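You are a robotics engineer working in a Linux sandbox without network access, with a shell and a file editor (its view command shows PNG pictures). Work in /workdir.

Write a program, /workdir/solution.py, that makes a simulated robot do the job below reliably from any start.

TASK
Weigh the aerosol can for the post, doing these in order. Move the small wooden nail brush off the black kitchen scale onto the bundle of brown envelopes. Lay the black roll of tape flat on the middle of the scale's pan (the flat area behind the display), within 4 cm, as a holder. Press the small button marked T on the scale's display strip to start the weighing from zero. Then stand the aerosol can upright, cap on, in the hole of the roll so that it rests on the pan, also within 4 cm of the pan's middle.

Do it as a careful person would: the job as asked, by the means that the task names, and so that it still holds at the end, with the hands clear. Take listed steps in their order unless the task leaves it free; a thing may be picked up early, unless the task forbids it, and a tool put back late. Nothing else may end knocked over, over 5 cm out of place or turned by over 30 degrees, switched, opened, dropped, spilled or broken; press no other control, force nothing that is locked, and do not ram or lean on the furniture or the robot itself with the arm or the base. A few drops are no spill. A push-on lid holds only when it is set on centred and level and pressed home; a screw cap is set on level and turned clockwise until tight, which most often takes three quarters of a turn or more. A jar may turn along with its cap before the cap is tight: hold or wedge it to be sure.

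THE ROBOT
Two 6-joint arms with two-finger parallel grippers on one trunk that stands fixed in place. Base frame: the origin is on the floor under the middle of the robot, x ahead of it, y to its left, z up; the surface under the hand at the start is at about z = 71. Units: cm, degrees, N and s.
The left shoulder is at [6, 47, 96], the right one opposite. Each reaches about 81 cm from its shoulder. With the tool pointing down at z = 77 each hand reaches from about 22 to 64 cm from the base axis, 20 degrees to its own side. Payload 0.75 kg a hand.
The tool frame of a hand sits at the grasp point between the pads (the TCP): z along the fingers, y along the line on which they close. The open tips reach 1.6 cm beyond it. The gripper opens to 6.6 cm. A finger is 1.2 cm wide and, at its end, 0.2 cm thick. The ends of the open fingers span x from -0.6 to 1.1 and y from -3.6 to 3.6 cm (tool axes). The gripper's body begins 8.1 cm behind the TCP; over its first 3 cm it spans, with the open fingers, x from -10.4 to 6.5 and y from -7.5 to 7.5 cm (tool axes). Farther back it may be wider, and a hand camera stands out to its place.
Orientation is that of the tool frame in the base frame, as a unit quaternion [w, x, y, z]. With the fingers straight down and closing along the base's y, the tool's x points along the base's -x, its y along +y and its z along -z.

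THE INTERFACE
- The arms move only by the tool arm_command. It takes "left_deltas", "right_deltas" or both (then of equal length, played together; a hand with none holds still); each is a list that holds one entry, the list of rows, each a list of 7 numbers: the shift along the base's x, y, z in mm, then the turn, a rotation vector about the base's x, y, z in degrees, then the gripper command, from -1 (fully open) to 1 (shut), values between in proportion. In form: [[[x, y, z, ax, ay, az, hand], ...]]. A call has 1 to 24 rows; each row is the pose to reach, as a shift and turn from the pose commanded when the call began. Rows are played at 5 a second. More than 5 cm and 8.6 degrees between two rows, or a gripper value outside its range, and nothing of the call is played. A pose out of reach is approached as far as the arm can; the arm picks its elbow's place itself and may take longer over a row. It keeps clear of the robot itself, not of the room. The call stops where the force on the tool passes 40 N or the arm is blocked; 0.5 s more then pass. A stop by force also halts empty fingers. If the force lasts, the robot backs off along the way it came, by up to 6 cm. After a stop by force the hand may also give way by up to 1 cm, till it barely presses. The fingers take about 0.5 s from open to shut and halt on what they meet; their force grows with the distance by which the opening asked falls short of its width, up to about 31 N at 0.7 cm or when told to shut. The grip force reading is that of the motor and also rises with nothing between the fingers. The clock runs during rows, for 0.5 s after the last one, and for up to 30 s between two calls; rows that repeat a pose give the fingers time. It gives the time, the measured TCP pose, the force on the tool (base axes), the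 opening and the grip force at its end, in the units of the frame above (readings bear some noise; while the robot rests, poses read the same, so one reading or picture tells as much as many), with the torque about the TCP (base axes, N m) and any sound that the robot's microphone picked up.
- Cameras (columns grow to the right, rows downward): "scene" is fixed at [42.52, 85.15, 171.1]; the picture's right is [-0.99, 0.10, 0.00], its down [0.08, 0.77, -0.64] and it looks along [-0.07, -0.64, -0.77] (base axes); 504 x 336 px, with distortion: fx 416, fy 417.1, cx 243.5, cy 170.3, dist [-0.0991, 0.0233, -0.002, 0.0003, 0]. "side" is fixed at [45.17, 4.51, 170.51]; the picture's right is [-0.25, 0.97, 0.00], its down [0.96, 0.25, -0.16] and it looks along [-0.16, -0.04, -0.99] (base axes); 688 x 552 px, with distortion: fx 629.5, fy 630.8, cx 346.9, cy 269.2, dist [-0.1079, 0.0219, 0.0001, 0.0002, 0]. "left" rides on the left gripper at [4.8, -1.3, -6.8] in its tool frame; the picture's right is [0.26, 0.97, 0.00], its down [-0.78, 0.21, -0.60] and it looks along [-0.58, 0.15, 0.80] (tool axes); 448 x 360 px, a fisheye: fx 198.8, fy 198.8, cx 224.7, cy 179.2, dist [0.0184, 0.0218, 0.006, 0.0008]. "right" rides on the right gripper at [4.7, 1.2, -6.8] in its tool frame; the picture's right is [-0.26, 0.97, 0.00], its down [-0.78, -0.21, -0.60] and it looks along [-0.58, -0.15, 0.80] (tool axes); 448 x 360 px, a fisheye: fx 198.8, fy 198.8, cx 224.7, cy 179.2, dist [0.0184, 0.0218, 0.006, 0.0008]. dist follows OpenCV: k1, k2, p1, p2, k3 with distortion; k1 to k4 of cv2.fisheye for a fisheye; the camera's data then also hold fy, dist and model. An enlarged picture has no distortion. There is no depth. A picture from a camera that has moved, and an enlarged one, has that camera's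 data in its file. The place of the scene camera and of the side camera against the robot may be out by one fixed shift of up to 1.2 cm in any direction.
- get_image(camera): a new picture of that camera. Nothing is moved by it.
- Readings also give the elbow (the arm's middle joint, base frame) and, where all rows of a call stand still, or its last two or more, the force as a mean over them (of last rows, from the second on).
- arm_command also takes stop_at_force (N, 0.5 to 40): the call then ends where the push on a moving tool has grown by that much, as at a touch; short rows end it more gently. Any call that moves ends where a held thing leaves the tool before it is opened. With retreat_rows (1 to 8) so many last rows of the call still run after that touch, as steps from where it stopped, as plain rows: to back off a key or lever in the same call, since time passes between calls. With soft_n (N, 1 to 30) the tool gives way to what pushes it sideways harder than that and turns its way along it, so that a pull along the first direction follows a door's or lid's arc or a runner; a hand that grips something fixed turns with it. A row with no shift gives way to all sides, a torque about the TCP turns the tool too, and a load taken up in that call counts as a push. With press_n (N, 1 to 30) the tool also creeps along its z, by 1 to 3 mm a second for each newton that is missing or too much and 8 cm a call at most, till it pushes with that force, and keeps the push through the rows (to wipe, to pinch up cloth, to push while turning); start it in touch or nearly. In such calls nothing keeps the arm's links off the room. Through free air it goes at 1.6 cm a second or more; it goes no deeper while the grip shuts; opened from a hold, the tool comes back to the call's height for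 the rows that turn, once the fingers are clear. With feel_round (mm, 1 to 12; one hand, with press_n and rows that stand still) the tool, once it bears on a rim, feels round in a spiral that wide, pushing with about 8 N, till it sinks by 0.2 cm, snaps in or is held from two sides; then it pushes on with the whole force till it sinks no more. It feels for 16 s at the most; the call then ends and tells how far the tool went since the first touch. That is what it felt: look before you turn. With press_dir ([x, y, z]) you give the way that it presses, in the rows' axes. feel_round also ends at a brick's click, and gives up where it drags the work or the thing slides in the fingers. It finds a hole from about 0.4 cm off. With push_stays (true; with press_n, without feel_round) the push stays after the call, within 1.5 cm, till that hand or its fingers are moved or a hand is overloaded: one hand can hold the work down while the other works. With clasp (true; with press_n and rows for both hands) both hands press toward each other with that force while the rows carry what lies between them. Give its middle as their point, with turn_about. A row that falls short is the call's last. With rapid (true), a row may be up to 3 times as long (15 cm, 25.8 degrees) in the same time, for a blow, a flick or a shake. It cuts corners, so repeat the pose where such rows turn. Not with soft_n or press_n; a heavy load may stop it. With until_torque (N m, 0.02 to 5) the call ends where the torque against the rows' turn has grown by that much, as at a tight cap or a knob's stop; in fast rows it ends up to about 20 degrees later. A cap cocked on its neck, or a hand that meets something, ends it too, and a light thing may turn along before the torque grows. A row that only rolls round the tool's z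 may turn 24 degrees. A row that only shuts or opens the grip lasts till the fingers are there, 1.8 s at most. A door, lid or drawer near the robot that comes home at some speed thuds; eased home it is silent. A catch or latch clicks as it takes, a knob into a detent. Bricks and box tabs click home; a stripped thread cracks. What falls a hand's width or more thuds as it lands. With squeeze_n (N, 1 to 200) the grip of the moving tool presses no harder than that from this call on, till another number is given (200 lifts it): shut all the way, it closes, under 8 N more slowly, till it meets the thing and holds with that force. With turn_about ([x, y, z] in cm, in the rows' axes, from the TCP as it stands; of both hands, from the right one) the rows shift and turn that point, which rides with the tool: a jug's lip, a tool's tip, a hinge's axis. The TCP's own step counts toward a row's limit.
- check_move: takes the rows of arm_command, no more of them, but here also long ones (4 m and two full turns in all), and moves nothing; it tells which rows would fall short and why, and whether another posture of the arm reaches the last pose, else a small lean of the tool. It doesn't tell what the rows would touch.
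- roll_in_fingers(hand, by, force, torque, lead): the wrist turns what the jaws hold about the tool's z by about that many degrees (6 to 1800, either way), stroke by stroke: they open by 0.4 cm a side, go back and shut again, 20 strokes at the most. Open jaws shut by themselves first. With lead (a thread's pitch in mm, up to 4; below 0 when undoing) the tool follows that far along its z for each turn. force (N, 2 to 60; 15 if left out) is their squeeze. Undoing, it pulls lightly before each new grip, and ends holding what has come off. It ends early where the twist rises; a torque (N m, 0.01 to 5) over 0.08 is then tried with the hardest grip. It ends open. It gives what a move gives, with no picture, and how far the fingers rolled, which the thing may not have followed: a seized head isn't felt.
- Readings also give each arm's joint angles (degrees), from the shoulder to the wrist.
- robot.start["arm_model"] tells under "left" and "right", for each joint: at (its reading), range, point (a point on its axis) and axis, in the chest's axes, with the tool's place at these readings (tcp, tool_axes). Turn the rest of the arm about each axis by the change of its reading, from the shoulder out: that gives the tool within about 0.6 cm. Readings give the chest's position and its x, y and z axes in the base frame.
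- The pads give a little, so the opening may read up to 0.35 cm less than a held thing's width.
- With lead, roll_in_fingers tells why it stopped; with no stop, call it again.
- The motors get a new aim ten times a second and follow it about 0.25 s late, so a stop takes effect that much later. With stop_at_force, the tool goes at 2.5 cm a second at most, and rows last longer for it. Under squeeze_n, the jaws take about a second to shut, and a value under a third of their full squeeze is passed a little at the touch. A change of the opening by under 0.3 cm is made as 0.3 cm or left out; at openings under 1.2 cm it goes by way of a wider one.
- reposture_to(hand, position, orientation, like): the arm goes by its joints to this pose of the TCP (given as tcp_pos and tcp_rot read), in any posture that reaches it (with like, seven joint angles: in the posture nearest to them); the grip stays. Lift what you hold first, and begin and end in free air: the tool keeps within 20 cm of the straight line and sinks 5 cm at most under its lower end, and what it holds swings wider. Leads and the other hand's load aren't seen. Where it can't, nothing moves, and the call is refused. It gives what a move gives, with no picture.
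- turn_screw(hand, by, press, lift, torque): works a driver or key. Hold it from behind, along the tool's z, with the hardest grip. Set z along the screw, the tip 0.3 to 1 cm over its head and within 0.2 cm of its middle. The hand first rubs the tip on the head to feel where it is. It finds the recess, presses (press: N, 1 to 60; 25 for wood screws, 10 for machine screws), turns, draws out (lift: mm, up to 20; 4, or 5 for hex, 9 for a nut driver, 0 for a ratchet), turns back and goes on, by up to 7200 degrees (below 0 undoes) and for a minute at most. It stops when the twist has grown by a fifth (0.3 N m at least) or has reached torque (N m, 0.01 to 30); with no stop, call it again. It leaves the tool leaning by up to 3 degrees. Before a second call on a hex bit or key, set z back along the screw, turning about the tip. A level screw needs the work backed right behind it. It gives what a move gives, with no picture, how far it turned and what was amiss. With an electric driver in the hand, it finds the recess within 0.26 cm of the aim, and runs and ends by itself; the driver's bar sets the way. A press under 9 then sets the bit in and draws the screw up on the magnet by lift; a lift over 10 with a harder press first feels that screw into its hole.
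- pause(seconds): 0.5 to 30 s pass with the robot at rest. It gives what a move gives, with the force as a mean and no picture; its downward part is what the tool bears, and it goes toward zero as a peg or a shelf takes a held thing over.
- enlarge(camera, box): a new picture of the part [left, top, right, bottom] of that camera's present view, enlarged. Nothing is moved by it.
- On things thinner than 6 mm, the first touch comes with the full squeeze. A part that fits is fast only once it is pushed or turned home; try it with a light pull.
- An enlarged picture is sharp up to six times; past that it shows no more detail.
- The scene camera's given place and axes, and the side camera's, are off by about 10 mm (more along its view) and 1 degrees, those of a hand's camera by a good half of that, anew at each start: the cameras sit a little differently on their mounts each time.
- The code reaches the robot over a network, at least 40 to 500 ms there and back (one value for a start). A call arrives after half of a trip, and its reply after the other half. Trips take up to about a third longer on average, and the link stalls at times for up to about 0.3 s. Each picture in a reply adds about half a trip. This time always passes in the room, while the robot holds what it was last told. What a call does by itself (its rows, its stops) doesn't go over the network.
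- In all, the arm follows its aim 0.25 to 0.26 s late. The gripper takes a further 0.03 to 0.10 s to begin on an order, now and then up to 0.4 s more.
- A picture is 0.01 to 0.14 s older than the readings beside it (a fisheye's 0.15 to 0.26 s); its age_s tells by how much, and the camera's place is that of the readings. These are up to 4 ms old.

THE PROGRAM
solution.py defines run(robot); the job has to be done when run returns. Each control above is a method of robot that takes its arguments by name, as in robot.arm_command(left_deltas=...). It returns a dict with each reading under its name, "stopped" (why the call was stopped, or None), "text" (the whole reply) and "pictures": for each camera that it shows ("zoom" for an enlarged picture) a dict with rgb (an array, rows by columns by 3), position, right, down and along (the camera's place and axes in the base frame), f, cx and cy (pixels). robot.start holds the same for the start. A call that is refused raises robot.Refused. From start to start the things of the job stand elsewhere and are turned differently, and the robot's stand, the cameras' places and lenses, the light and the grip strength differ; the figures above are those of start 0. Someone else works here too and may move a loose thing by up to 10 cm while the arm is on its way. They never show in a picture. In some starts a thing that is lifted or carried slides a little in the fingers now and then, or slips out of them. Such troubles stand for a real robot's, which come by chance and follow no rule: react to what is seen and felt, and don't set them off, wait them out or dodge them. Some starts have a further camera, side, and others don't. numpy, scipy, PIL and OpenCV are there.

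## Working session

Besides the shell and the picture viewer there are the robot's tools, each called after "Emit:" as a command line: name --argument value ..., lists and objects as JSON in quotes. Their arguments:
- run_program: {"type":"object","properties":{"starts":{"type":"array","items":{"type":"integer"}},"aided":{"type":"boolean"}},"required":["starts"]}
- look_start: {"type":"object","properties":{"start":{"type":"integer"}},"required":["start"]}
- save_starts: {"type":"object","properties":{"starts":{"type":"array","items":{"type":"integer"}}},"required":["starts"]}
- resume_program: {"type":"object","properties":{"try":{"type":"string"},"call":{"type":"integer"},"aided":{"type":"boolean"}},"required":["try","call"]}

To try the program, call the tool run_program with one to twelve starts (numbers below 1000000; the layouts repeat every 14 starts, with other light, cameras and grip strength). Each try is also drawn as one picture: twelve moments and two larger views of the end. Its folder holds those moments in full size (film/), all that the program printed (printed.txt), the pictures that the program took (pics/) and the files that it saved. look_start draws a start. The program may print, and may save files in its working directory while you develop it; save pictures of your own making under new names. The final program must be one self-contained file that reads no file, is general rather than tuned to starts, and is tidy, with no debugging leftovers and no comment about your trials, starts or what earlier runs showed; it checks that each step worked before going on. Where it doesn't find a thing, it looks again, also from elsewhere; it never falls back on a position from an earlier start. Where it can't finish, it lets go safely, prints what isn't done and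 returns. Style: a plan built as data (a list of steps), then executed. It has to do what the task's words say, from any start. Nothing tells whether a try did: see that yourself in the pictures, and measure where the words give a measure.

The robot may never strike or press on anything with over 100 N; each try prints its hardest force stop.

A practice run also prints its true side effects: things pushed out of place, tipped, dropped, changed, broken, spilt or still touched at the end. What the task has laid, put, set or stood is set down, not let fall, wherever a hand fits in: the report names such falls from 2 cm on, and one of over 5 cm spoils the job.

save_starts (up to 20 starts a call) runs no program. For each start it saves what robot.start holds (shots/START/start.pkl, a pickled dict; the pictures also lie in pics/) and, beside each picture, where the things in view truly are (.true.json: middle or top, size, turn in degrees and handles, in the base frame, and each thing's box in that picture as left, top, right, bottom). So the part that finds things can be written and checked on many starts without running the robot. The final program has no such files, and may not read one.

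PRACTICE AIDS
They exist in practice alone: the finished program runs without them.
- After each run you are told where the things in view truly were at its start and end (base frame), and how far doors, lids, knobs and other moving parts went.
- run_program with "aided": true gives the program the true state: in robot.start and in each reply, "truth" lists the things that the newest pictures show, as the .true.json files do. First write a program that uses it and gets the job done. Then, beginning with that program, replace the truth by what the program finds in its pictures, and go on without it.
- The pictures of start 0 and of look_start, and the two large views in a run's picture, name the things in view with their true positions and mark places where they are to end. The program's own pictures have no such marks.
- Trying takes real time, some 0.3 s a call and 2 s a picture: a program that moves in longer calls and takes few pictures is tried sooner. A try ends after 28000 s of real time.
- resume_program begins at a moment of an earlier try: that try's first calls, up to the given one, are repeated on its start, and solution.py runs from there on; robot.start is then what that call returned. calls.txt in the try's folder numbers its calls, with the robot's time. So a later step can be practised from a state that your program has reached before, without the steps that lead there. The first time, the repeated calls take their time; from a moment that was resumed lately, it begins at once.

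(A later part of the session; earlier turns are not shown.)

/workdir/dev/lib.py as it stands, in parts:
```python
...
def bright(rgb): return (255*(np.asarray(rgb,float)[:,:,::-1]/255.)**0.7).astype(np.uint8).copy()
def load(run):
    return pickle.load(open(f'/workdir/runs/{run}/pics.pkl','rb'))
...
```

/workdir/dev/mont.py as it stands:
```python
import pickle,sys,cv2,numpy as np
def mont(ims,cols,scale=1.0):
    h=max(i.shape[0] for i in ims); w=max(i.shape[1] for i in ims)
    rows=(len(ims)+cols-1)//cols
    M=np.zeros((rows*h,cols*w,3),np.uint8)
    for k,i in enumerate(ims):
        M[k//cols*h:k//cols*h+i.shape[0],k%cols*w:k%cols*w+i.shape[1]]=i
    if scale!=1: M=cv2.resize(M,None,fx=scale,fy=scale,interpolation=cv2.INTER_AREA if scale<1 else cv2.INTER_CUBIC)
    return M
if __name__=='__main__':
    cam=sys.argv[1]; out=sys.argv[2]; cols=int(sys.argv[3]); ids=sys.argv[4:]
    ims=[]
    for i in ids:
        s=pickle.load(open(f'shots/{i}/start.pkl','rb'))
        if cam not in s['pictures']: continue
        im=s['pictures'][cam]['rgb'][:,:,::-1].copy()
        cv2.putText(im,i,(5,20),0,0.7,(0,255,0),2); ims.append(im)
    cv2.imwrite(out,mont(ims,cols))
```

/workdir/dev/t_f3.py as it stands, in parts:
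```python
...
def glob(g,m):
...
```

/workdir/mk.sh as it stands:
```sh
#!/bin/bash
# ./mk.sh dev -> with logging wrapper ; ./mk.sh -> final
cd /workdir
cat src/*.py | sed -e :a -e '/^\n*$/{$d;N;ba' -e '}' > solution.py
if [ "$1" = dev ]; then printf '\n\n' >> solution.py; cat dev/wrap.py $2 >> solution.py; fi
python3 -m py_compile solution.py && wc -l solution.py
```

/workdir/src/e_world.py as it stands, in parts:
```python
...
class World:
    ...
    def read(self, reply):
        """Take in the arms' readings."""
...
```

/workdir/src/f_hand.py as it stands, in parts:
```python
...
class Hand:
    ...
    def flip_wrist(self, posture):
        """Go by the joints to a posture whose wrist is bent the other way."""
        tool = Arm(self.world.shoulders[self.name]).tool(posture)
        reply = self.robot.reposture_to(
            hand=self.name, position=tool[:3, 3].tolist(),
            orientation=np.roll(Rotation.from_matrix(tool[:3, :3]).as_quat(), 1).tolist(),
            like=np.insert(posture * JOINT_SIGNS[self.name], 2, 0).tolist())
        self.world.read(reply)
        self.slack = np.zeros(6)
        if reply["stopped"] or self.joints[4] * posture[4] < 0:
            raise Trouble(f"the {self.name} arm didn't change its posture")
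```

Emit:
run_program --starts '[70,71,72,73,74,75,76,77,78,79,80,81]'

```text
start 70: the program ran to its end; ended at 187 s after 132 calls; force stops 0; side effects: none; picture: runs/025_start70/film.png
truly, at the start (base frame, cm): nail brush middle [38.5, 4.0, 74.5], turned -89.0 degrees; bundle of envelopes middle [46.2, 25.5, 71.7], turned -135.0 degrees; duct tape middle [36.6, -27.3, 73.4], turned -4.0 degrees; kitchen scale pan top [43.8, 0.0, 72.8], turned -90.0 degrees; kitchen scale tare button middle [33.4, -5.5, 72.9], slid to -0.0 (shut 0.0, open 0.2); air freshener can middle [52.4, -18.9, 80.7], turned 127.0 degrees; lid middle [52.4, -18.9, 90.0], turned 127.0 degrees; kitchen scale middle [42.0, 0.0, 71.9], turned -90.0 degrees; front short carton flap middle [77.5, -27.1, 85.5], turned to -0.0 degrees (shut 0.0, open 160.0)
truly, at the end (base frame, cm): nail brush middle [46.1, 25.5, 74.1], turned -49.0 degrees; bundle of envelopes middle [46.2, 25.5, 71.7], turned -135.0 degrees; duct tape middle [43.8, -0.1, 75.2], turned -66.0 degrees; kitchen scale pan top [43.8, 0.0, 72.8], turned -90.0 degrees; kitchen scale tare button middle [33.4, -5.5, 72.9], slid to -0.0 (shut 0.0, open 0.2); air freshener can middle [43.8, 0.1, 82.5], turned 148.0 degrees
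truly, parts that move: kitchen scale tare button slides from 0 (shut) to 2 (open) mm: -0 at the start, -0 to 1.4 on the way, -0 at the end; front short carton flap turns from 0 (shut) to 160 (open) degrees: -0 at the start, -0 to -0 on the way, -0 at the end; shoe box lid turns from 0 (shut) to 165 (open) degrees: -0 at the start, -0 to -0 on the way, -0 at the end; left long carton flap turns from 0 (shut) to 160 (open) degrees: 0 at the start, 0 to 0 on the way, 0 at the end; right long carton flap turns from 0 (shut) to 160 (open) degrees: 0 at the start, 0 to 0 on the way, 0 at the end

start 71: the program ran to its end; ended at 173 s after 129 calls; force stops 0; side effects: none; picture: runs/025_start71/film.png
truly, at the start (base frame, cm): nail brush middle [37.7, 5.4, 74.5], turned -168.0 degrees; bundle of envelopes middle [40.1, 36.8, 71.7], turned 77.0 degrees; duct tape middle [28.4, -30.7, 73.4], turned 110.0 degrees; kitchen scale pan top [38.8, 0.0, 72.8], turned -90.0 degrees; kitchen scale tare button middle [28.4, -5.5, 72.9], slid to -0.0 (shut 0.0, open 0.2); air freshener can middle [47.1, -24.1, 80.7], turned -172.0 degrees; lid middle [47.1, -24.1, 90.0], turned -172.0 degrees; kitchen scale middle [37.0, 0.0, 71.9], turned -90.0 degrees; front short carton flap middle [72.5, -27.1, 85.5], turned to -0.0 degrees (shut 0.0, open 160.0)
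truly, at the end (base frame, cm): nail brush middle [40.0, 36.7, 74.1], turned -179.0 degrees; bundle of envelopes middle [40.2, 36.8, 71.7], turned 77.0 degrees; duct tape middle [38.7, -0.3, 75.2], turned 66.0 degrees; kitchen scale pan top [38.8, 0.0, 72.8], turned -90.0 degrees; kitchen scale tare button middle [28.4, -5.5, 72.9], slid to -0.0 (shut 0.0, open 0.2); air freshener can middle [38.8, 0.0, 82.5], turned -148.0 degrees; lid middle [38.8, 0.0, 91.8], turned -148.0 degrees
truly, parts that move: kitchen scale tare button slides from 0 (shut) to 2 (open) mm: -0 at the start, -0 to 2 on the way, -0 at the end; front short carton flap turns from 0 (shut) to 160 (open) degrees: -0 at the start, -0 to -0 on the way, -0 at the end; shoe box lid turns from 0 (shut) to 165 (open) degrees: -0 at the start, -0 to -0 on the way, -0 at the end; left long carton flap turns from 0 (shut) to 160 (open) degrees: 0 at the start, 0 to 0 on the way, 0 at the end; right long carton flap turns from 0 (shut) to 160 (open) degrees: 0 at the start, 0 to 0 on the way, 0 at the end

start 72: the program ran to its end; ended at 178 s after 130 calls; force stops 0; side effects: none; picture: runs/025_start72/film.png
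truly, at the start (base frame, cm): nail brush middle [43.5, -3.1, 74.5], turned 95.0 degrees; bundle of envelopes middle [53.3, 22.5, 71.7], turned -109.0 degrees; duct tape middle [41.4, -29.4, 73.4], turned 97.0 degrees; kitchen scale pan top [48.8, 0.0, 72.8], turned -90.0 degrees; kitchen scale tare button middle [38.4, -5.5, 72.9], slid to -0.0 (shut 0.0, open 0.2); air freshener can middle [69.4, -17.2, 80.7], turned 128.0 degrees; lid middle [69.4, -17.2, 90.0], turned 128.0 degrees; kitchen scale middle [47.0, 0.0, 71.9], turned -90.0 degrees; front short carton flap middle [82.5, -27.1, 85.5], turned to -0.0 degrees (shut 0.0, open 160.0)
truly, at the end (base frame, cm): nail brush middle [53.6, 22.4, 74.1], turned 80.0 degrees; bundle of envelopes middle [53.4, 22.4, 71.7], turned -109.0 degrees; duct tape middle [48.6, -0.1, 75.2], turned 63.0 degrees; kitchen scale pan top [48.8, 0.0, 72.8], turned -90.0 degrees; kitchen scale tare button middle [38.4, -5.5, 72.9], slid to -0.0 (shut 0.0, open 0.2); air freshener can middle [48.5, 0.0, 82.5], turned 148.0 degrees
truly, parts that move: kitchen scale tare button slides from 0 (shut) to 2 (open) mm: -0 at the start, -0 to 1.3 on the way, -0 at the end; front short carton flap turns from 0 (shut) to 160 (open) degrees: -0 at the start, -0 to -0 on the way, -0 at the end; shoe box lid turns from 0 (shut) to 165 (open) degrees: -0 at the start, -0 to -0 on the way, -0 at the end; left long carton flap turns from 0 (shut) to 160 (open) degrees: 0 at the start, 0 to 0 on the way, 0 at the end; right long carton flap turns from 0 (shut) to 160 (open) degrees: 0 at the start, 0 to 0 on the way, 0 at the end

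start 73: the program ran to its end; ended at 218 s after 133 calls; force stops 0; side effects: none; picture: runs/025_start73/film.png
truly, at the start (base frame, cm): nail brush middle [47.3, 6.7, 74.5], turned 18.0 degrees; bundle of envelopes middle [60.0, 30.1, 71.7], turned 178.0 degrees; duct tape middle [39.5, -22.8, 73.4], turned 126.0 degrees; kitchen scale pan top [48.8, 5.0, 72.8], turned -90.0 degrees; kitchen scale tare button middle [38.4, -0.5, 72.9], slid to -0.0 (shut 0.0, open 0.2); air freshener can middle [62.7, -19.8, 80.7], turned -17.0 degrees; lid middle [62.7, -19.8, 90.0], turned -17.0 degrees; kitchen scale middle [47.0, 5.0, 71.9], turned -90.0 degrees
truly, at the end (base frame, cm): nail brush middle [60.2, 30.0, 74.1], turned 11.0 degrees; bundle of envelopes middle [60.0, 30.1, 71.7], turned 178.0 degrees; duct tape middle [48.8, 4.6, 75.2], turned 43.0 degrees; kitchen scale pan top [48.8, 5.0, 72.8], turned -90.0 degrees; kitchen scale tare button middle [38.4, -0.5, 72.9], slid to -0.0 (shut 0.0, open 0.2); air freshener can middle [48.9, 4.9, 82.5], turned 6.0 degrees; lid middle [48.9, 4.9, 91.8], turned 6.0 degrees
truly, parts that move: kitchen scale tare button slides from 0 (shut) to 2 (open) mm: -0 at the start, -0 to 1.7 on the way, -0 at the end; shoe box lid turns from 0 (shut) to 165 (open) degrees: -0 at the start, -0 to -0 on the way, -0 at the end; front short carton flap turns from 0 (shut) to 160 (open) degrees: -0 at the start, -0 to -0 on the way, -0 at the end; right long carton flap turns from 0 (shut) to 160 (open) degrees: 0 at the start, 0 to 0 on the way, 0 at the end; left long carton flap turns from 0 (shut) to 160 (open) degrees: 0 at the start, 0 to 0 on the way, 0 at the end

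start 74: the program ran to its end; ended at 233 s after 133 calls; force stops 0; side effects: none; picture: runs/025_start74/film.png
truly, at the start (base frame, cm): nail brush middle [38.8, 10.2, 74.5], turned 14.0 degrees; bundle of envelopes middle [48.3, 31.0, 71.7], turned -159.0 degrees; duct tape middle [33.6, -15.2, 73.4], turned 30.0 degrees; kitchen scale pan top [43.8, 5.0, 72.8], turned -90.0 degrees; kitchen scale tare button middle [33.4, -0.5, 72.9], slid to -0.0 (shut 0.0, open 0.2); air freshener can middle [56.4, -16.1, 80.7], turned 44.0 degrees; lid middle [56.4, -16.1, 90.0], turned 44.0 degrees; kitchen scale middle [42.0, 5.0, 71.9], turned -90.0 degrees
truly, at the end (base frame, cm): nail brush middle [48.5, 31.0, 74.1], turned 9.0 degrees; bundle of envelopes middle [48.3, 31.0, 71.7], turned -159.0 degrees; duct tape middle [43.8, 4.9, 75.2], turned -36.0 degrees; kitchen scale pan top [43.8, 5.0, 72.8], turned -90.0 degrees; kitchen scale tare button middle [33.4, -0.5, 72.9], slid to -0.0 (shut 0.0, open 0.2); air freshener can middle [43.8, 5.0, 82.5], turned 63.0 degrees; lid middle [43.8, 5.0, 91.8], turned 63.0 degrees
truly, parts that move: kitchen scale tare button slides from 0 (shut) to 2 (open) mm: -0 at the start, -0 to 0.8 on the way, -0 at the end; shoe box lid turns from 0 (shut) to 165 (open) degrees: -0 at the start, -0 to -0 on the way, -0 at the end; front short carton flap turns from 0 (shut) to 160 (open) degrees: -0 at the start, -0 to -0 on the way, -0 at the end; left long carton flap turns from 0 (shut) to 160 (open) degrees: 0 at the start, 0 to 0 on the way, 0 at the end; right long carton flap turns from 0 (shut) to 160 (open) degrees: 0 at the start, 0 to 0 on the way, 0 at the end

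start 75: the program ran to its end; ended at 228 s after 135 calls; force stops 0; side effects: none; picture: runs/025_start75/film.png
truly, at the start (base frame, cm): nail brush middle [38.7, -6.6, 74.5], turned 131.0 degrees; bundle of envelopes middle [44.9, 33.4, 71.7], turned 87.0 degrees; duct tape middle [33.6, -20.9, 73.4], turned -95.0 degrees; kitchen scale pan top [43.8, -5.0, 72.8], turned -90.0 degrees; kitchen scale tare button middle [33.4, -10.5, 72.9], slid to -0.0 (shut 0.0, open 0.2); air freshener can middle [60.5, -24.8, 80.7], turned 2.0 degrees; lid middle [60.5, -24.8, 90.0], turned 2.0 degrees; front short carton flap middle [77.5, -32.1, 85.5], turned to -0.0 degrees (shut 0.0, open 160.0); kitchen scale middle [42.0, -5.0, 71.9], turned -90.0 degrees
truly, at the end (base frame, cm): nail brush middle [44.9, 33.3, 74.1], turned -151.0 degrees; bundle of envelopes middle [44.9, 33.4, 71.7], turned 86.0 degrees; duct tape middle [43.3, -5.0, 75.2], turned -124.0 degrees; kitchen scale pan top [43.8, -5.0, 72.8], turned -90.0 degrees; kitchen scale tare button middle [33.4, -10.5, 72.9], slid to -0.0 (shut 0.0, open 0.2); air freshener can middle [43.2, -4.8, 82.5], turned 30.0 degrees
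truly, parts that move: kitchen scale tare button slides from 0 (shut) to 2 (open) mm: -0 at the start, -0 to 0.8 on the way, -0 at the end; front short carton flap turns from 0 (shut) to 160 (open) degrees: -0 at the start, -0 to -0 on the way, -0 at the end; left long carton flap turns from 0 (shut) to 160 (open) degrees: 0 at the start, 0 to 0 on the way, 0 at the end; right long carton flap turns from 0 (shut) to 160 (open) degrees: 0 at the start, 0 to 0 on the way, 0 at the end

start 76: the program ran to its end; ended at 173 s after 116 calls; force stops 2, the hardest at 40 N; side effects: duct tape is still touched; picture: runs/025_start76/film.png
truly, at the start (base frame, cm): nail brush middle [47.4, 9.7, 74.5], turned -7.0 degrees; bundle of envelopes middle [63.2, 28.8, 71.7], turned 59.0 degrees; duct tape middle [45.4, -16.5, 73.4], turned 50.0 degrees; kitchen scale pan top [48.8, 5.0, 72.8], turned -90.0 degrees; kitchen scale tare button middle [38.4, -0.5, 72.9], slid to -0.0 (shut 0.0, open 0.2); air freshener can middle [67.5, -17.7, 80.7], turned 9.0 degrees; kitchen scale middle [47.0, 5.0, 71.9], turned -90.0 degrees; lid middle [67.5, -17.7, 90.0], turned 9.0 degrees
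truly, at the end (base frame, cm): nail brush middle [63.3, 28.9, 74.1], turned -1.0 degrees; bundle of envelopes middle [63.2, 28.8, 71.7], turned 59.0 degrees; duct tape middle [47.9, 3.4, 79.1], turned -13.0 degrees; kitchen scale pan top [48.8, 5.0, 72.8], turned -90.0 degrees; kitchen scale tare button middle [38.4, -0.5, 72.9], slid to -0.0 (shut 0.0, open 0.2); air freshener can middle [67.5, -17.7, 80.7], turned 9.0 degrees; kitchen scale middle [47.0, 5.0, 71.9], turned -90.0 degrees; lid middle [67.5, -17.7, 90.0], turned 9.0 degrees; front short carton flap middle [82.5, -22.1, 85.5], turned to -0.0 degrees (shut 0.0, open 160.0)
truly, parts that move: kitchen scale tare button slides from 0 (shut) to 2 (open) mm: -0 at the start, -0 to -0 on the way, -0 at the end; shoe box lid turns from 0 (shut) to 165 (open) degrees: -0 at the start, -0 to -0 on the way, -0 at the end; front short carton flap turns from 0 (shut) to 160 (open) degrees: -0 at the start, -0 to -0 on the way, -0 at the end
Trouble: the right hand was stopped in row 3 (right hand): the force on the tool passed its limit at 40 N (the readings are from after the stop); the commanded pose is now the measured one
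Trouble: the right hand doesn't reach the place for the tape
Trouble: the right hand doesn't reach the place for the tape
Trouble: the right hand doesn't reach the place for the tape
Trouble: the right hand doesn't reach the place for the tape
Trouble: the right hand doesn't reach the place for the tape
Trouble: the right hand was stopped in row 3 (right hand): the force on the tool passed its limit at 40 N (the readings are from after the stop); the commanded pose is now the measured one
Not done: lay the roll of tape on the middle of the pan
Not done: press T to weigh from zero
Not done: stand the can in the roll
Not done: take the hands away and look it all over

start 77: the program ran to its end; ended at 230 s after 132 calls; force stops 0; side effects: none; picture: runs/025_start77/film.png
truly, at the start (base frame, cm): nail brush middle [36.1, -2.3, 74.5], turned -77.0 degrees; bundle of envelopes middle [49.7, 18.8, 71.7], turned 23.0 degrees; duct tape middle [39.6, -25.2, 73.4], turned 40.0 degrees; kitchen scale pan top [43.8, -5.0, 72.8], turned -90.0 degrees; kitchen scale tare button middle [33.4, -10.5, 72.9], slid to -0.0 (shut 0.0, open 0.2); air freshener can middle [60.7, -25.3, 80.7], turned 71.0 degrees; lid middle [60.7, -25.3, 90.0], turned 71.0 degrees; kitchen scale middle [42.0, -5.0, 71.9], turned -90.0 degrees; front short carton flap middle [77.5, -32.1, 85.5], turned to -0.0 degrees (shut 0.0, open 160.0)
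truly, at the end (base frame, cm): nail brush middle [49.7, 18.8, 74.1], turned -41.0 degrees; bundle of envelopes middle [49.7, 18.8, 71.7], turned 23.0 degrees; duct tape middle [44.0, -4.9, 75.2], turned 20.0 degrees; kitchen scale pan top [43.8, -5.0, 72.8], turned -90.0 degrees; kitchen scale tare button middle [33.4, -10.5, 72.9], slid to -0.0 (shut 0.0, open 0.2); air freshener can middle [44.1, -4.8, 82.5], turned 101.0 degrees
truly, parts that move: kitchen scale tare button slides from 0 (shut) to 2 (open) mm: -0 at the start, -0 to 1 on the way, -0 at the end; front short carton flap turns from 0 (shut) to 160 (open) degrees: -0 at the start, -0 to -0 on the way, -0 at the end; shoe box lid turns from 0 (shut) to 165 (open) degrees: -0 at the start, -0 to -0 on the way, -0 at the end; left long carton flap turns from 0 (shut) to 160 (open) degrees: 0 at the start, 0 to 0 on the way, 0 at the end; right long carton flap turns from 0 (shut) to 160 (open) degrees: 0 at the start, 0 to 0 on the way, 0 at the end

start 78: the program ran to its end; ended at 202 s after 138 calls; force stops 0; side effects: none; picture: runs/025_start78/film.png
truly, at the start (base frame, cm): nail brush middle [45.3, 1.2, 74.5], turned -21.0 degrees; bundle of envelopes middle [57.8, 19.1, 71.7], turned 177.0 degrees; duct tape middle [35.1, -31.2, 73.4], turned -15.0 degrees; kitchen scale pan top [43.8, 0.0, 72.8], turned -90.0 degrees; kitchen scale tare button middle [33.4, -5.5, 72.9], slid to -0.0 (shut 0.0, open 0.2); air freshener can middle [46.5, -27.5, 80.7], turned 0.0 degrees; lid middle [46.5, -27.5, 90.0], turned 0.0 degrees; kitchen scale middle [42.0, 0.0, 71.9], turned -90.0 degrees
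truly, at the end (base frame, cm): nail brush middle [58.7, 18.9, 74.1], turned -11.0 degrees; bundle of envelopes middle [57.8, 19.1, 71.7], turned 177.0 degrees; duct tape middle [43.9, 0.1, 75.2], turned -31.0 degrees; kitchen scale pan top [43.8, 0.0, 72.8], turned -90.0 degrees; kitchen scale tare button middle [33.4, -5.5, 72.9], slid to -0.0 (shut 0.0, open 0.2); air freshener can middle [43.9, 0.3, 82.5], turned 27.0 degrees
truly, parts that move: kitchen scale tare button slides from 0 (shut) to 2 (open) mm: -0 at the start, -0 to 1.1 on the way, -0 at the end; front short carton flap turns from 0 (shut) to 160 (open) degrees: -0 at the start, -0 to -0 on the way, -0 at the end; shoe box lid turns from 0 (shut) to 165 (open) degrees: -0 at the start, -0 to -0 on the way, -0 at the end

start 79: the program ran to its end; ended at 185 s after 134 calls; force stops 0; side effects: none; picture: runs/025_start79/film.png
truly, at the start (base frame, cm): nail brush middle [49.4, 0.6, 74.5], turned 175.0 degrees; bundle of envelopes middle [41.3, 21.3, 71.7], turned -56.0 degrees; duct tape middle [32.6, -22.1, 73.4], turned -161.0 degrees; kitchen scale pan top [43.8, -5.0, 72.8], turned -90.0 degrees; kitchen scale tare button middle [33.4, -10.5, 72.9], slid to -0.0 (shut 0.0, open 0.2); air freshener can middle [47.1, -31.0, 80.7], turned 138.0 degrees; lid middle [47.1, -31.0, 90.0], turned 138.0 degrees; kitchen scale middle [42.0, -5.0, 71.9], turned -90.0 degrees
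truly, at the end (base frame, cm): nail brush middle [41.0, 21.4, 74.1], turned -101.0 degrees; bundle of envelopes middle [41.3, 21.3, 71.7], turned -56.0 degrees; duct tape middle [43.8, -5.1, 75.2], turned -125.0 degrees; kitchen scale pan top [43.8, -5.0, 72.8], turned -90.0 degrees; kitchen scale tare button middle [33.4, -10.5, 72.9], slid to -0.0 (shut 0.0, open 0.2); air freshener can middle [44.1, -4.9, 82.5], turned 169.0 degrees
truly, parts that move: kitchen scale tare button slides from 0 (shut) to 2 (open) mm: -0 at the start, -0 to 0.8 on the way, -0 at the end; shoe box lid turns from 0 (shut) to 165 (open) degrees: -0 at the start, -0 to -0 on the way, -0 at the end; front short carton flap turns from 0 (shut) to 160 (open) degrees: -0 at the start, -0 to -0 on the way, -0 at the end

start 80: the program ran to its end; ended at 177 s after 133 calls; force stops 0; side effects: none; picture: runs/025_start80/film.png
truly, at the start (base frame, cm): nail brush middle [49.1, 9.3, 74.5], turned 46.0 degrees; bundle of envelopes middle [48.0, 30.0, 71.7], turned -166.0 degrees; duct tape middle [33.7, -21.2, 73.4], turned 57.0 degrees; kitchen scale pan top [43.8, 5.0, 72.8], turned -90.0 degrees; kitchen scale tare button middle [33.4, -0.5, 72.9], slid to -0.0 (shut 0.0, open 0.2); air freshener can middle [58.2, -3.6, 80.7], turned -173.0 degrees; lid middle [58.2, -3.6, 90.0], turned -173.0 degrees; kitchen scale middle [42.0, 5.0, 71.9], turned -90.0 degrees
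truly, at the end (base frame, cm): nail brush middle [47.9, 29.8, 74.1], turned 86.0 degrees; bundle of envelopes middle [48.0, 30.0, 71.7], turned -166.0 degrees; duct tape middle [43.2, 4.7, 75.2], turned 7.0 degrees; kitchen scale pan top [43.8, 5.0, 72.8], turned -90.0 degrees; kitchen scale tare button middle [33.4, -0.5, 72.9], slid to -0.0 (shut 0.0, open 0.2); air freshener can middle [43.2, 4.8, 82.5], turned -159.0 degrees; lid middle [43.2, 4.8, 91.8], turned -159.0 degrees
truly, parts that move: kitchen scale tare button slides from 0 (shut) to 2 (open) mm: -0 at the start, -0 to 2 on the way, -0 at the end; shoe box lid turns from 0 (shut) to 165 (open) degrees: -0 at the start, -0 to -0 on the way, -0 at the end; left long carton flap turns from 0 (shut) to 160 (open) degrees: 0 at the start, 0 to 0 on the way, 0 at the end; right long carton flap turns from 0 (shut) to 160 (open) degrees: 0 at the start, 0 to 0 on the way, 0 at the end; front short carton flap turns from 0 (shut) to 160 (open) degrees: -0 at the start, -0 to -0 on the way, -0 at the end

start 81: the program ran to its end; ended at 188 s after 131 calls; force stops 0; side effects: none; picture: runs/025_start81/film.png
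truly, at the start (base frame, cm): nail brush middle [46.9, 0.3, 74.5], turned 8.0 degrees; bundle of envelopes middle [48.4, 32.6, 71.7], turned -124.0 degrees; duct tape middle [40.4, -29.3, 73.4], turned -27.0 degrees; kitchen scale pan top [48.8, -5.0, 72.8], turned -90.0 degrees; kitchen scale tare button middle [38.4, -10.5, 72.9], slid to -0.0 (shut 0.0, open 0.2); air freshener can middle [55.4, -22.4, 80.7], turned -36.0 degrees; lid middle [55.4, -22.4, 90.0], turned -36.0 degrees; kitchen scale middle [47.0, -5.0, 71.9], turned -90.0 degrees
truly, at the end (base frame, cm): nail brush middle [48.4, 32.6, 74.1], turned 99.0 degrees; bundle of envelopes middle [48.4, 32.6, 71.7], turned -124.0 degrees; duct tape middle [48.3, -5.0, 75.2], turned -63.0 degrees; kitchen scale pan top [48.8, -5.0, 72.8], turned -90.0 degrees; kitchen scale tare button middle [38.4, -10.5, 72.9], slid to -0.0 (shut 0.0, open 0.2); air freshener can middle [48.2, -4.7, 82.5], turned -21.0 degrees
truly, parts that move: kitchen scale tare button slides from 0 (shut) to 2 (open) mm: -0 at the start, -0 to 2 on the way, -0 at the end; front short carton flap turns from 0 (shut) to 160 (open) degrees: -0 at the start, -0 to -0 on the way, -0 at the end; left long carton flap turns from 0 (shut) to 160 (open) degrees: 0 at the start, 0 to 0 on the way, 0 at the end
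```

```bash
cd /workdir; ls runs/025_start76; sed -n 50,116p runs/025_start76/calls.txt | cut -c1-200
```

```text
calls.txt
film
film.png
pics
printed.txt
solution.py
50 77.7 s get_image
51 80.1 s arm_command
52 80.6 s get_image
53 83.1 s arm_command
54 85.0 s arm_command
55 85.3 s get_image
56 86.9 s arm_command
57 90.1 s arm_command
58 90.5 s get_image
59 91.3 s get_image
60 92.4 s get_image
61 98.4 s arm_command
62 98.7 s get_image
63 101.9 s arm_command
64 104.0 s arm_command
65 105.3 s arm_command
66 108.2 s pause
67 108.5 s get_image
68 109.5 s get_image
69 110.6 s get_image
70 113.0 s arm_command
71 113.3 s get_image
72 114.3 s get_image
73 115.5 s get_image
74 118.6 s pause
75 118.9 s get_image
76 119.9 s get_image
77 121.0 s get_image
78 123.1 s arm_command
79 123.5 s get_image
80 124.5 s get_image
81 125.6 s get_image
82 128.8 s pause
83 129.1 s get_image
84 130.2 s get_image
85 131.2 s get_image
86 133.4 s arm_command
87 133.7 s get_image
88 134.8 s get_image
89 135.8 s get_image
90 139.0 s pause
91 139.3 s get_image
92 140.4 s get_image
93 141.4 s get_image
94 143.7 s arm_command
95 144.0 s get_image
96 145.0 s get_image
97 146.0 s get_image
98 149.1 s pause
99 149.5 s get_image
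100 150.5 s get_image
101 151.5 s get_image
102 153.7 s arm_command
103 154.1 s get_image
104 155.0 s get_image
105 156.0 s get_image
106 159.2 s pause
107 159.5 s get_image
108 160.5 s get_image
109 161.6 s get_image
110 163.7 s arm_command
111 165.3 s arm_command
112 168.1 s pause
113 168.4 s get_image
114 169.4 s get_image
115 170.5 s get_image
116 173.1 s arm_command
```

View /workdir/runs/025_start76/film.png

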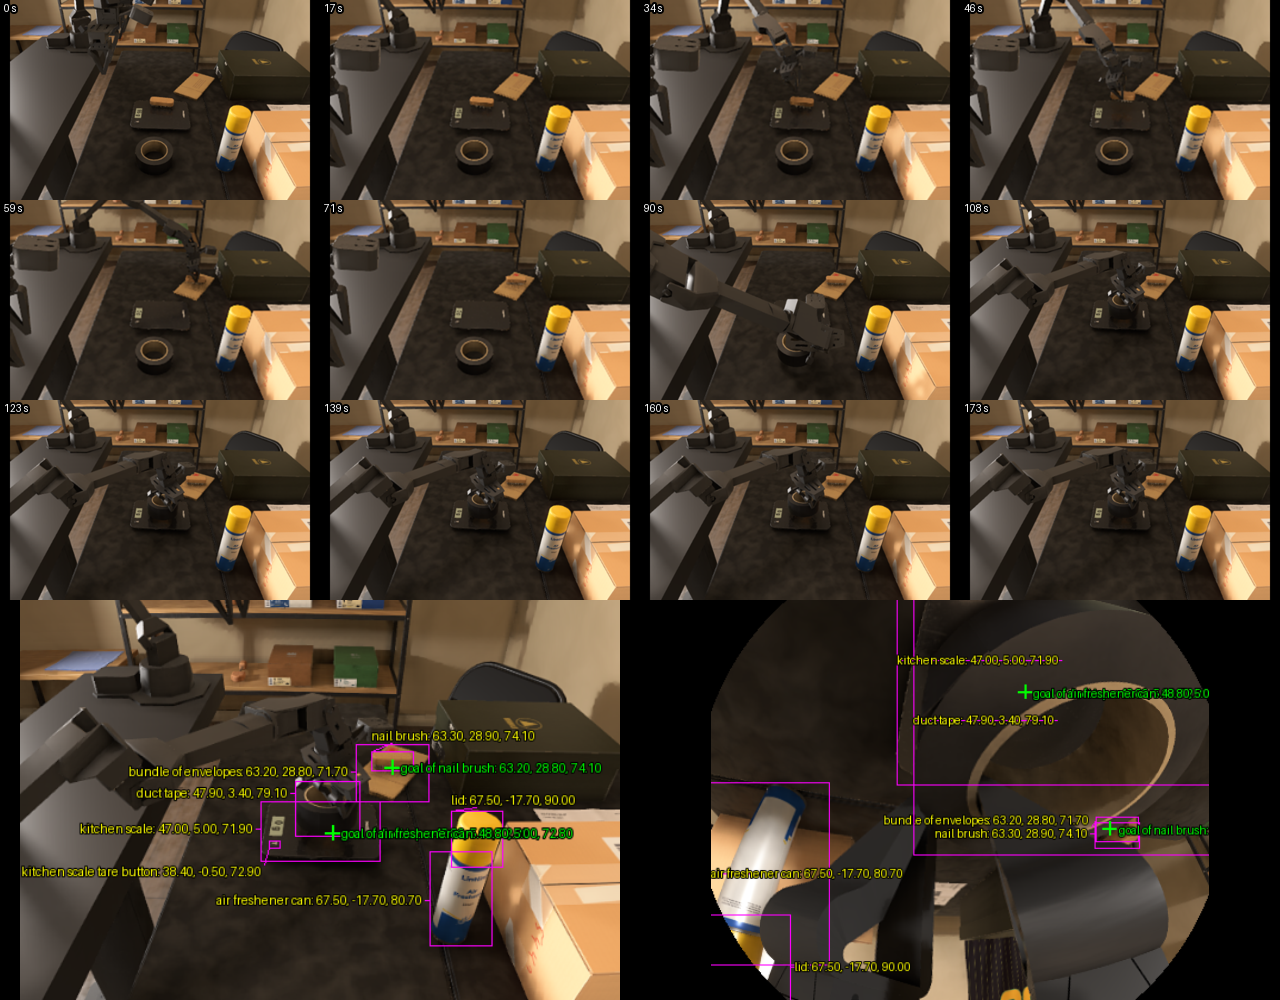

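```bash
cd /workdir && ./mk.sh dev
```

```text
1588 solution.py
```

Emit:
run_program --starts '[76]' --aided true

```text
start 76: the program ran to its end; ended at 221 s after 130 calls; force stops 0; side effects: none; picture: runs/026_start76/film.png
truly, at the start (base frame, cm): nail brush middle [47.4, 9.7, 74.5], turned -7.0 degrees; bundle of envelopes middle [63.2, 28.8, 71.7], turned 59.0 degrees; duct tape middle [45.4, -16.5, 73.4], turned 50.0 degrees; kitchen scale pan top [48.8, 5.0, 72.8], turned -90.0 degrees; kitchen scale tare button middle [38.4, -0.5, 72.9], slid to -0.0 (shut 0.0, open 0.2); air freshener can middle [67.5, -17.7, 80.7], turned 9.0 degrees; kitchen scale middle [47.0, 5.0, 71.9], turned -90.0 degrees; lid middle [67.5, -17.7, 90.0], turned 9.0 degrees
truly, at the end (base frame, cm): nail brush middle [63.2, 28.9, 74.1], turned -1.0 degrees; bundle of envelopes middle [63.2, 28.8, 71.7], turned 59.0 degrees; duct tape middle [49.5, 4.7, 75.2], turned -14.0 degrees; kitchen scale pan top [48.8, 5.0, 72.8], turned -90.0 degrees; kitchen scale tare button middle [38.4, -0.5, 72.9], slid to -0.0 (shut 0.0, open 0.2); air freshener can middle [49.7, 4.8, 82.5], turned 42.0 degrees; lid middle [49.7, 4.8, 91.8], turned 42.0 degrees
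truly, parts that move: kitchen scale tare button slides from 0 (shut) to 2 (open) mm: -0 at the start, -0 to 1.1 on the way, -0 at the end; shoe box lid turns from 0 (shut) to 165 (open) degrees: -0 at the start, -0 to -0 on the way, -0 at the end; front short carton flap turns from 0 (shut) to 160 (open) degrees: -0 at the start, -0 to -0 on the way, -0 at the end; left long carton flap turns from 0 (shut) to 160 (open) degrees: 0 at the start, 0 to 0 on the way, 0 at the end; right long carton flap turns from 0 (shut) to 160 (open) degrees: 0 at the start, 0 to 0 on the way, 0 at the end
t 219.0 cpu 32 calls 130 pics 72 troubles 0
```

```bash
cd /workdir && sed -n '/==== move tape/,/==== tare/p' runs/026_start76/log.txt | grep -v "   p[0-9]* \(scene\|side\)\|scale True\|bundle\|brush\| can " | cut -c1-210; cat dev/t_span.py
```

```text
  65.2 ==== move tape
  65.2 == pick tape
  65.2 == close_in tape
  65.2 == survey
  72.6 #46 left at [ 27.05  40.83 104.27] miss [ 0.02 -0.09  0.29] dq [ 0.2  0.7 -1.1 -0.5  1.2 -0.1] sl [ 1 -1  1 -1  1  1] q [-18 -36 126   1  75  -4] F [10.7, -2.1, 5.0] op 6.59
  72.6 #46 right grip 6.6 6.59 0.2
  77.2 #47 right at [ 50.08 -20.87  79.42] miss [-0.1  -0.17 -0.49] dq [-0.8  1.5 -0.8  1.4  2.1 -0.2] sl [ 1  1 -1  1 -1 -1] q [  15   43   89   57   55 -111] F [-16.1, -3.9, 5.4] op 6.59
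  77.2   p27 right tape True 1.42/0.31 [ 45.08 -16.43  71.01] err [-0.32  0.06  0.01] tilt 0/0
  82.0 #51 right at [ 49.95 -18.44  77.4 ] miss [-0.06 -0.01  0.08] dq [-0.1  0.  -0.   0.2  0.4 -0.3] sl [ 1  1 -1  1 -1 -1] q [  18   45   88   58   51 -113] F [-12.8, -5.9, 6.4] op 6.59
  84.8 #53 right at [ 49.67 -15.8   74.39] miss [-0.15 -0.06  0.03] dq [ 0.1 -0.5  0.9  0.5 -0.6 -0.6] sl [ 1  1 -1  1 -1  1] q [  21   50   86   60   47 -114] F [-10.7, -6.1, 6.6] op 6.59
  84.8    put tape [ 45.08 -16.43  71.01] right
  86.9 #55 right grip 0 2.27 27.5
  90.1 #56 right at [ 49.95 -15.75  79.13] miss [ 0.23 -0.17 -0.49] dq [-0.1  0.8 -0.8 -0.9 -0.   0.4] sl [ 1 -1  1 -1  1  1] q [  22   44   86   55   50 -107] F [14.4, 6.1, -12.7] op 2.05
  90.1 == survey
  90.1   p32 right tape True 0.49/0.31 [ 45.53 -16.6   75.95] err [-0.36 -0.01  0.34] tilt 3/4
  90.1 == set_down right
  98.8 #60 right at [51.36  0.8  78.7 ] miss [ 0.08 -0.32 -0.51] dq [ 0.3  1.1 -1.8 -1.3  3.1 -0.7] sl [ 1  1 -1 -1  1  1] q [ 50  54  64 -27  29  43] F [-14.3, -19.0, 3.8] op 2.02
  98.8   p33 right tape None 0.36/0.41 [48.24  4.57 75.56] err [-0.86  0.49  0.76] tilt 3/2
 101.7 #62 right at [51.27  1.14 77.1 ] miss [-0.05  0.08  0.11] dq [ 0.2 -0.1 -0.  -1.   0.2  1. ] sl [-1  1  1 -1 -1  1] q [ 50  56  64 -28  24  46] F [2.5, 4.4, 3.2] op 2.02
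 101.7   p34 right tape None 0.26/0.26 [48.45  5.06 74.11] err [-0.76  0.47  0.81] tilt 0/2
 104.8 #64 right at [51.52  1.29 76.67] miss [0.21 0.23 1.18] dq [-0.  -1.1  0.3 -0.2 -0.3  0.6] sl [-1  1 -1 -1 -1  1] q [ 50  57  64 -29  22  47] F [-9.9, -11.7, 12.0] op 2.02
 104.8 == release right
 104.8    put tape [48.73  5.28 72.8 ] 
 106.5 #65 right grip 6.6 6.59 0.2
 109.5 #66 right at [47.57 -1.43 81.83] miss [0.15 0.08 0.21] dq [-0.1  0.  -0.5  0.9  0.3 -1.3] sl [ 1 -1  1 -1  1  1] q [ 51  42  81 -33  21  53] F [12.0, 14.4, -8.6] op 6.59
 109.5   p35 right scale None 1.13/0.10 [46.67  5.   71.03] err [-0.33 -0.01  0.03] tilt 0/0
 109.5   p35 right tape True 1.34/0.41 [48.86  4.95 72.83] err [-0.64  0.25  0.03] tilt 0/0
 109.5 ==== tare
exec(open('dev/lib.py').read())
rows=[]
for run in sorted(sum((glob.glob('runs/'+a+'*') for a in sys.argv[1:]),[])):
    C=pickle.load(open(run+'/calls.pkl','rb')); st=pickle.load(open(run+'/start.pkl','rb')); w=World(st); per=[]
    for n,kw,r in C:
        for h in HANDS:
            if h+'_deltas' in kw and 'left_tcp_pos' in r:
                q=rq(r,h); a=Arm(w.shoulders[h]); sp=np.linalg.norm(a.links(q)[2][0]-a.shoulder)
                F=np.linalg.norm(r[h+'_contact_force']); per.append((sp,F,r[h+'_finger_force']>15,r[h+'_opening'],h=='left'))
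    per=np.array(per); rows.append(per); k=per[:,0].argmax()
    if per[:,1].max()>27 or per[k,0]>57: print(run[5:],'max span %.1f (%s op %.1f)'%(per[k,0],'LR'[1-int(per[k,4])],per[k,3]),'maxF %.0f at span %.1f op %.1f'%tuple(per[per[:,1].argmax()][[1,0,3]]))
R=np.vstack(rows)
for lo in (30,45,50,52,54,55,56,57,58,59):
    hi={30:45,45:50,50:52,52:54}.get(lo,lo+1); m=(R[:,0]>=lo)&(R[:,0]<hi)
    if m.any(): print(lo,hi,m.sum(),np.percentile(R[m,1],(50,90,99,100)).round(0))
```

```bash
cd /workdir && cat > /tmp/r76.py <<'EOF'
def run(robot):
    for k in ('t','right_tcp_pos','right_joint angles','right_contact_force','right_torque','stopped','text'):
        print(k, str(robot.start.get(k))[:600])
    r=robot.pause(seconds=2); print(r['right_contact_force'], r['right_joint angles'])
EOF
cp /tmp/r76.py solution.py
```

```text
(no output)
```

Emit:
resume_program --try "runs/025_start76" --call 65

```text
start 76: the program ran to its end; ended at 108 s after 1 calls; force stops 1, the hardest at 40 N; side effects: duct tape is still touched; picture: runs/027_start76/film.png
truly, at the start (base frame, cm): nail brush middle [47.4, 9.7, 74.5], turned -7.0 degrees; bundle of envelopes middle [63.2, 28.8, 71.7], turned 59.0 degrees; duct tape middle [45.4, -16.5, 73.4], turned 50.0 degrees; kitchen scale pan top [48.8, 5.0, 72.8], turned -90.0 degrees; kitchen scale tare button middle [38.4, -0.5, 72.9], slid to -0.0 (shut 0.0, open 0.2); air freshener can middle [67.5, -17.7, 80.7], turned 9.0 degrees; kitchen scale middle [47.0, 5.0, 71.9], turned -90.0 degrees; lid middle [67.5, -17.7, 90.0], turned 9.0 degrees
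truly, at the end (base frame, cm): nail brush middle [63.3, 28.9, 74.1], turned -1.0 degrees; bundle of envelopes middle [63.2, 28.8, 71.7], turned 59.0 degrees; duct tape middle [48.0, 3.9, 77.9], turned -13.0 degrees; kitchen scale pan top [48.8, 5.0, 72.8], turned -90.0 degrees; kitchen scale tare button middle [38.4, -0.5, 72.9], slid to -0.0 (shut 0.0, open 0.2); air freshener can middle [67.5, -17.7, 80.7], turned 9.0 degrees; kitchen scale middle [47.0, 5.0, 71.9], turned -90.0 degrees; lid middle [67.5, -17.7, 90.0], turned 9.0 degrees; front short carton flap middle [82.5, -22.1, 85.5], turned to -0.0 degrees (shut 0.0, open 160.0)
truly, parts that move: kitchen scale tare button slides from 0 (shut) to 2 (open) mm: -0 at the start, -0 to -0 on the way, -0 at the end; shoe box lid turns from 0 (shut) to 165 (open) degrees: -0 at the start, -0 to -0 on the way, -0 at the end; front short carton flap turns from 0 (shut) to 160 (open) degrees: -0 at the start, -0 to -0 on the way, -0 at the end
t 105.3
right_tcp_pos [50.41, 0.47, 80.57]
right_joint angles [48.3, 65.9, 0.0, 30.0, -4.8, 68.6, 20.2]
right_contact_force [-4.3, -5.5, -1.4]
right_torque [0.0, -0.08, -0.02]
stopped stopped in row 3 (right hand): the force on the tool passed its limit at 40 N (the readings are from after the stop); the commanded pose is now the measured one
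text t: 105.3
left_tcp_pos: [26.88, 40.68, 104.51]
left_tcp_rot: [0.132, 0.126, 0.983, -0.014]
left_contact_force: [2.0, -2.9, 3.2]
left_torque: [0.11, 0.34, 0.04]
left_opening: 6.59
left_finger_force: 0.1
left_joint angles: [18.0, -37.2, 0.0, 126.6, -1.3, 75.5, 3.5]
left_elbow: [-6.7, 51.09, 123.48]
right_tcp_pos: [50.41, 0.47, 80.57]
right_tcp_rot: [0.135, -0.25, 0.958, 0.042]
right_contact_force: [-4.3, -5.5, -1.4]
right_torque: [0.0, -0.08, -0.02]
right_opening: 1.73
right_finger_force: 27.4
right_joint angles: [48.3, 65.9, 0.0, 30.0, -4.8, 68.6, 20.2]
right_elbow: [25.8, -24.68, 102.82]
right 
[-4.2, -5.3, -1.3] [48.3, 65.9, 0.0, 30.0, -4.8, 68.6, 20.2]
```

```bash
cd /workdir && ./mk.sh dev >/dev/null; ls runs/025_start76/pics | sed -n 50,90p | tr '\n' ' '; ls runs/025_start76/film; python3 - <<'EOF'
import cv2,glob,numpy as np
fs=sorted(glob.glob('runs/025_start76/pics/*_right.png'))
print([f.split('/')[-1] for f in fs])
sel=fs[-11:-5]
ims=[cv2.imread(f) for f in sel]
for im,f in zip(ims,sel):
    im[:]=(255*(im/255.)**0.65).astype(np.uint8); cv2.putText(im,f.split('/')[-1],(5,15),0,0.5,(0,255,255),1)
cv2.imwrite('/tmp/m.png',np.vstack([np.hstack(ims[:3]),np.hstack(ims[3:])]))
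EOF
```

```text
045_left.png 047_left.json 047_left.png 052_left.json 052_left.png 054_scene.json 054_scene.png 055_side.json 055_side.png 059_scene.json 059_scene.png 060_side.json 060_side.png 061_right.json 061_right.png 063_right.json 063_right.png 067_right.json 067_right.png 071_scene.json 071_scene.png 072_side.json 072_side.png 073_right.json 073_right.png 076_right.json 076_right.png 082_scene.json 082_scene.png 083_side.json 083_side.png 084_right.json 084_right.png 086_scene.json 086_scene.png 087_side.json 087_side.png 088_right.json 088_right.png 090_scene.json 090_scene.png 00_0s.png
01_17s.png
02_34s.png
03_46s.png
04_59s.png
05_71s.png
06_90s.png
07_108s.png
08_123s.png
09_139s.png
10_160s.png
11_173s.png
['000_right.png', '024_right.png', '061_right.png', '063_right.png', '067_right.png', '073_right.png', '076_right.png', '084_right.png', '088_right.png', '092_right.png', '096_right.png', '100_right.png', '104_right.png', '108_right.png', '112_right.png', '116_right.png', '120_right.png', '124_right.png', '131_right.png']
```

View /tmp/m.png

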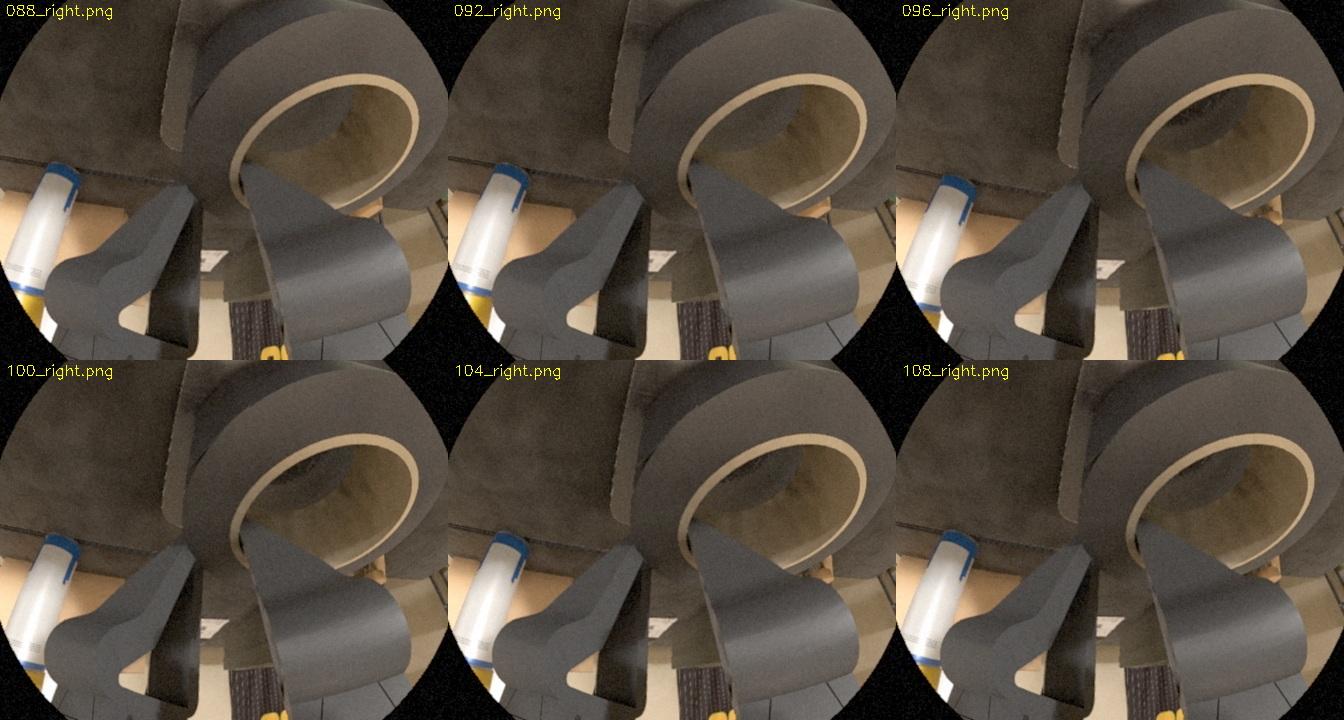

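```bash
cd /workdir && python3 - <<'EOF'
exec(open('dev/lib.py').read())
P=load('026_start76')
ims=[]
for n in ('067','073','076','084'):
    f=f'runs/025_start76/pics/{n}_right.png'
    im=cv2.imread(f); im=(255*(im/255.)**0.65).astype(np.uint8); cv2.putText(im,n,(5,15),0,0.5,(0,255,255),1); ims.append(im)
    j=json.load(open(f[:-4]+'.json')); print(n,j['position'],j['along'])
for i in (32,33):
    im=bright(P[i]['pic']['rgb']); cv2.putText(im,'dev p%d'%i,(5,15),0,0.5,(0,255,255),1); ims.append(im)
cv2.imwrite('/tmp/m.png',np.vstack([np.hstack(ims[:3]),np.hstack(ims[3:])]))
EOF
```

```text
067 [49.17, -24.37, 76.45] [0.1401, 0.9672, -0.2121]
073 [49.53, -24.42, 81.4] [0.1364, 0.9665, -0.2175]
076 [44.22, -1.27, 82.2] [0.9176, 0.321, -0.2344]
084 [44.3, -1.78, 85.74] [0.7484, 0.2549, -0.6123]
```

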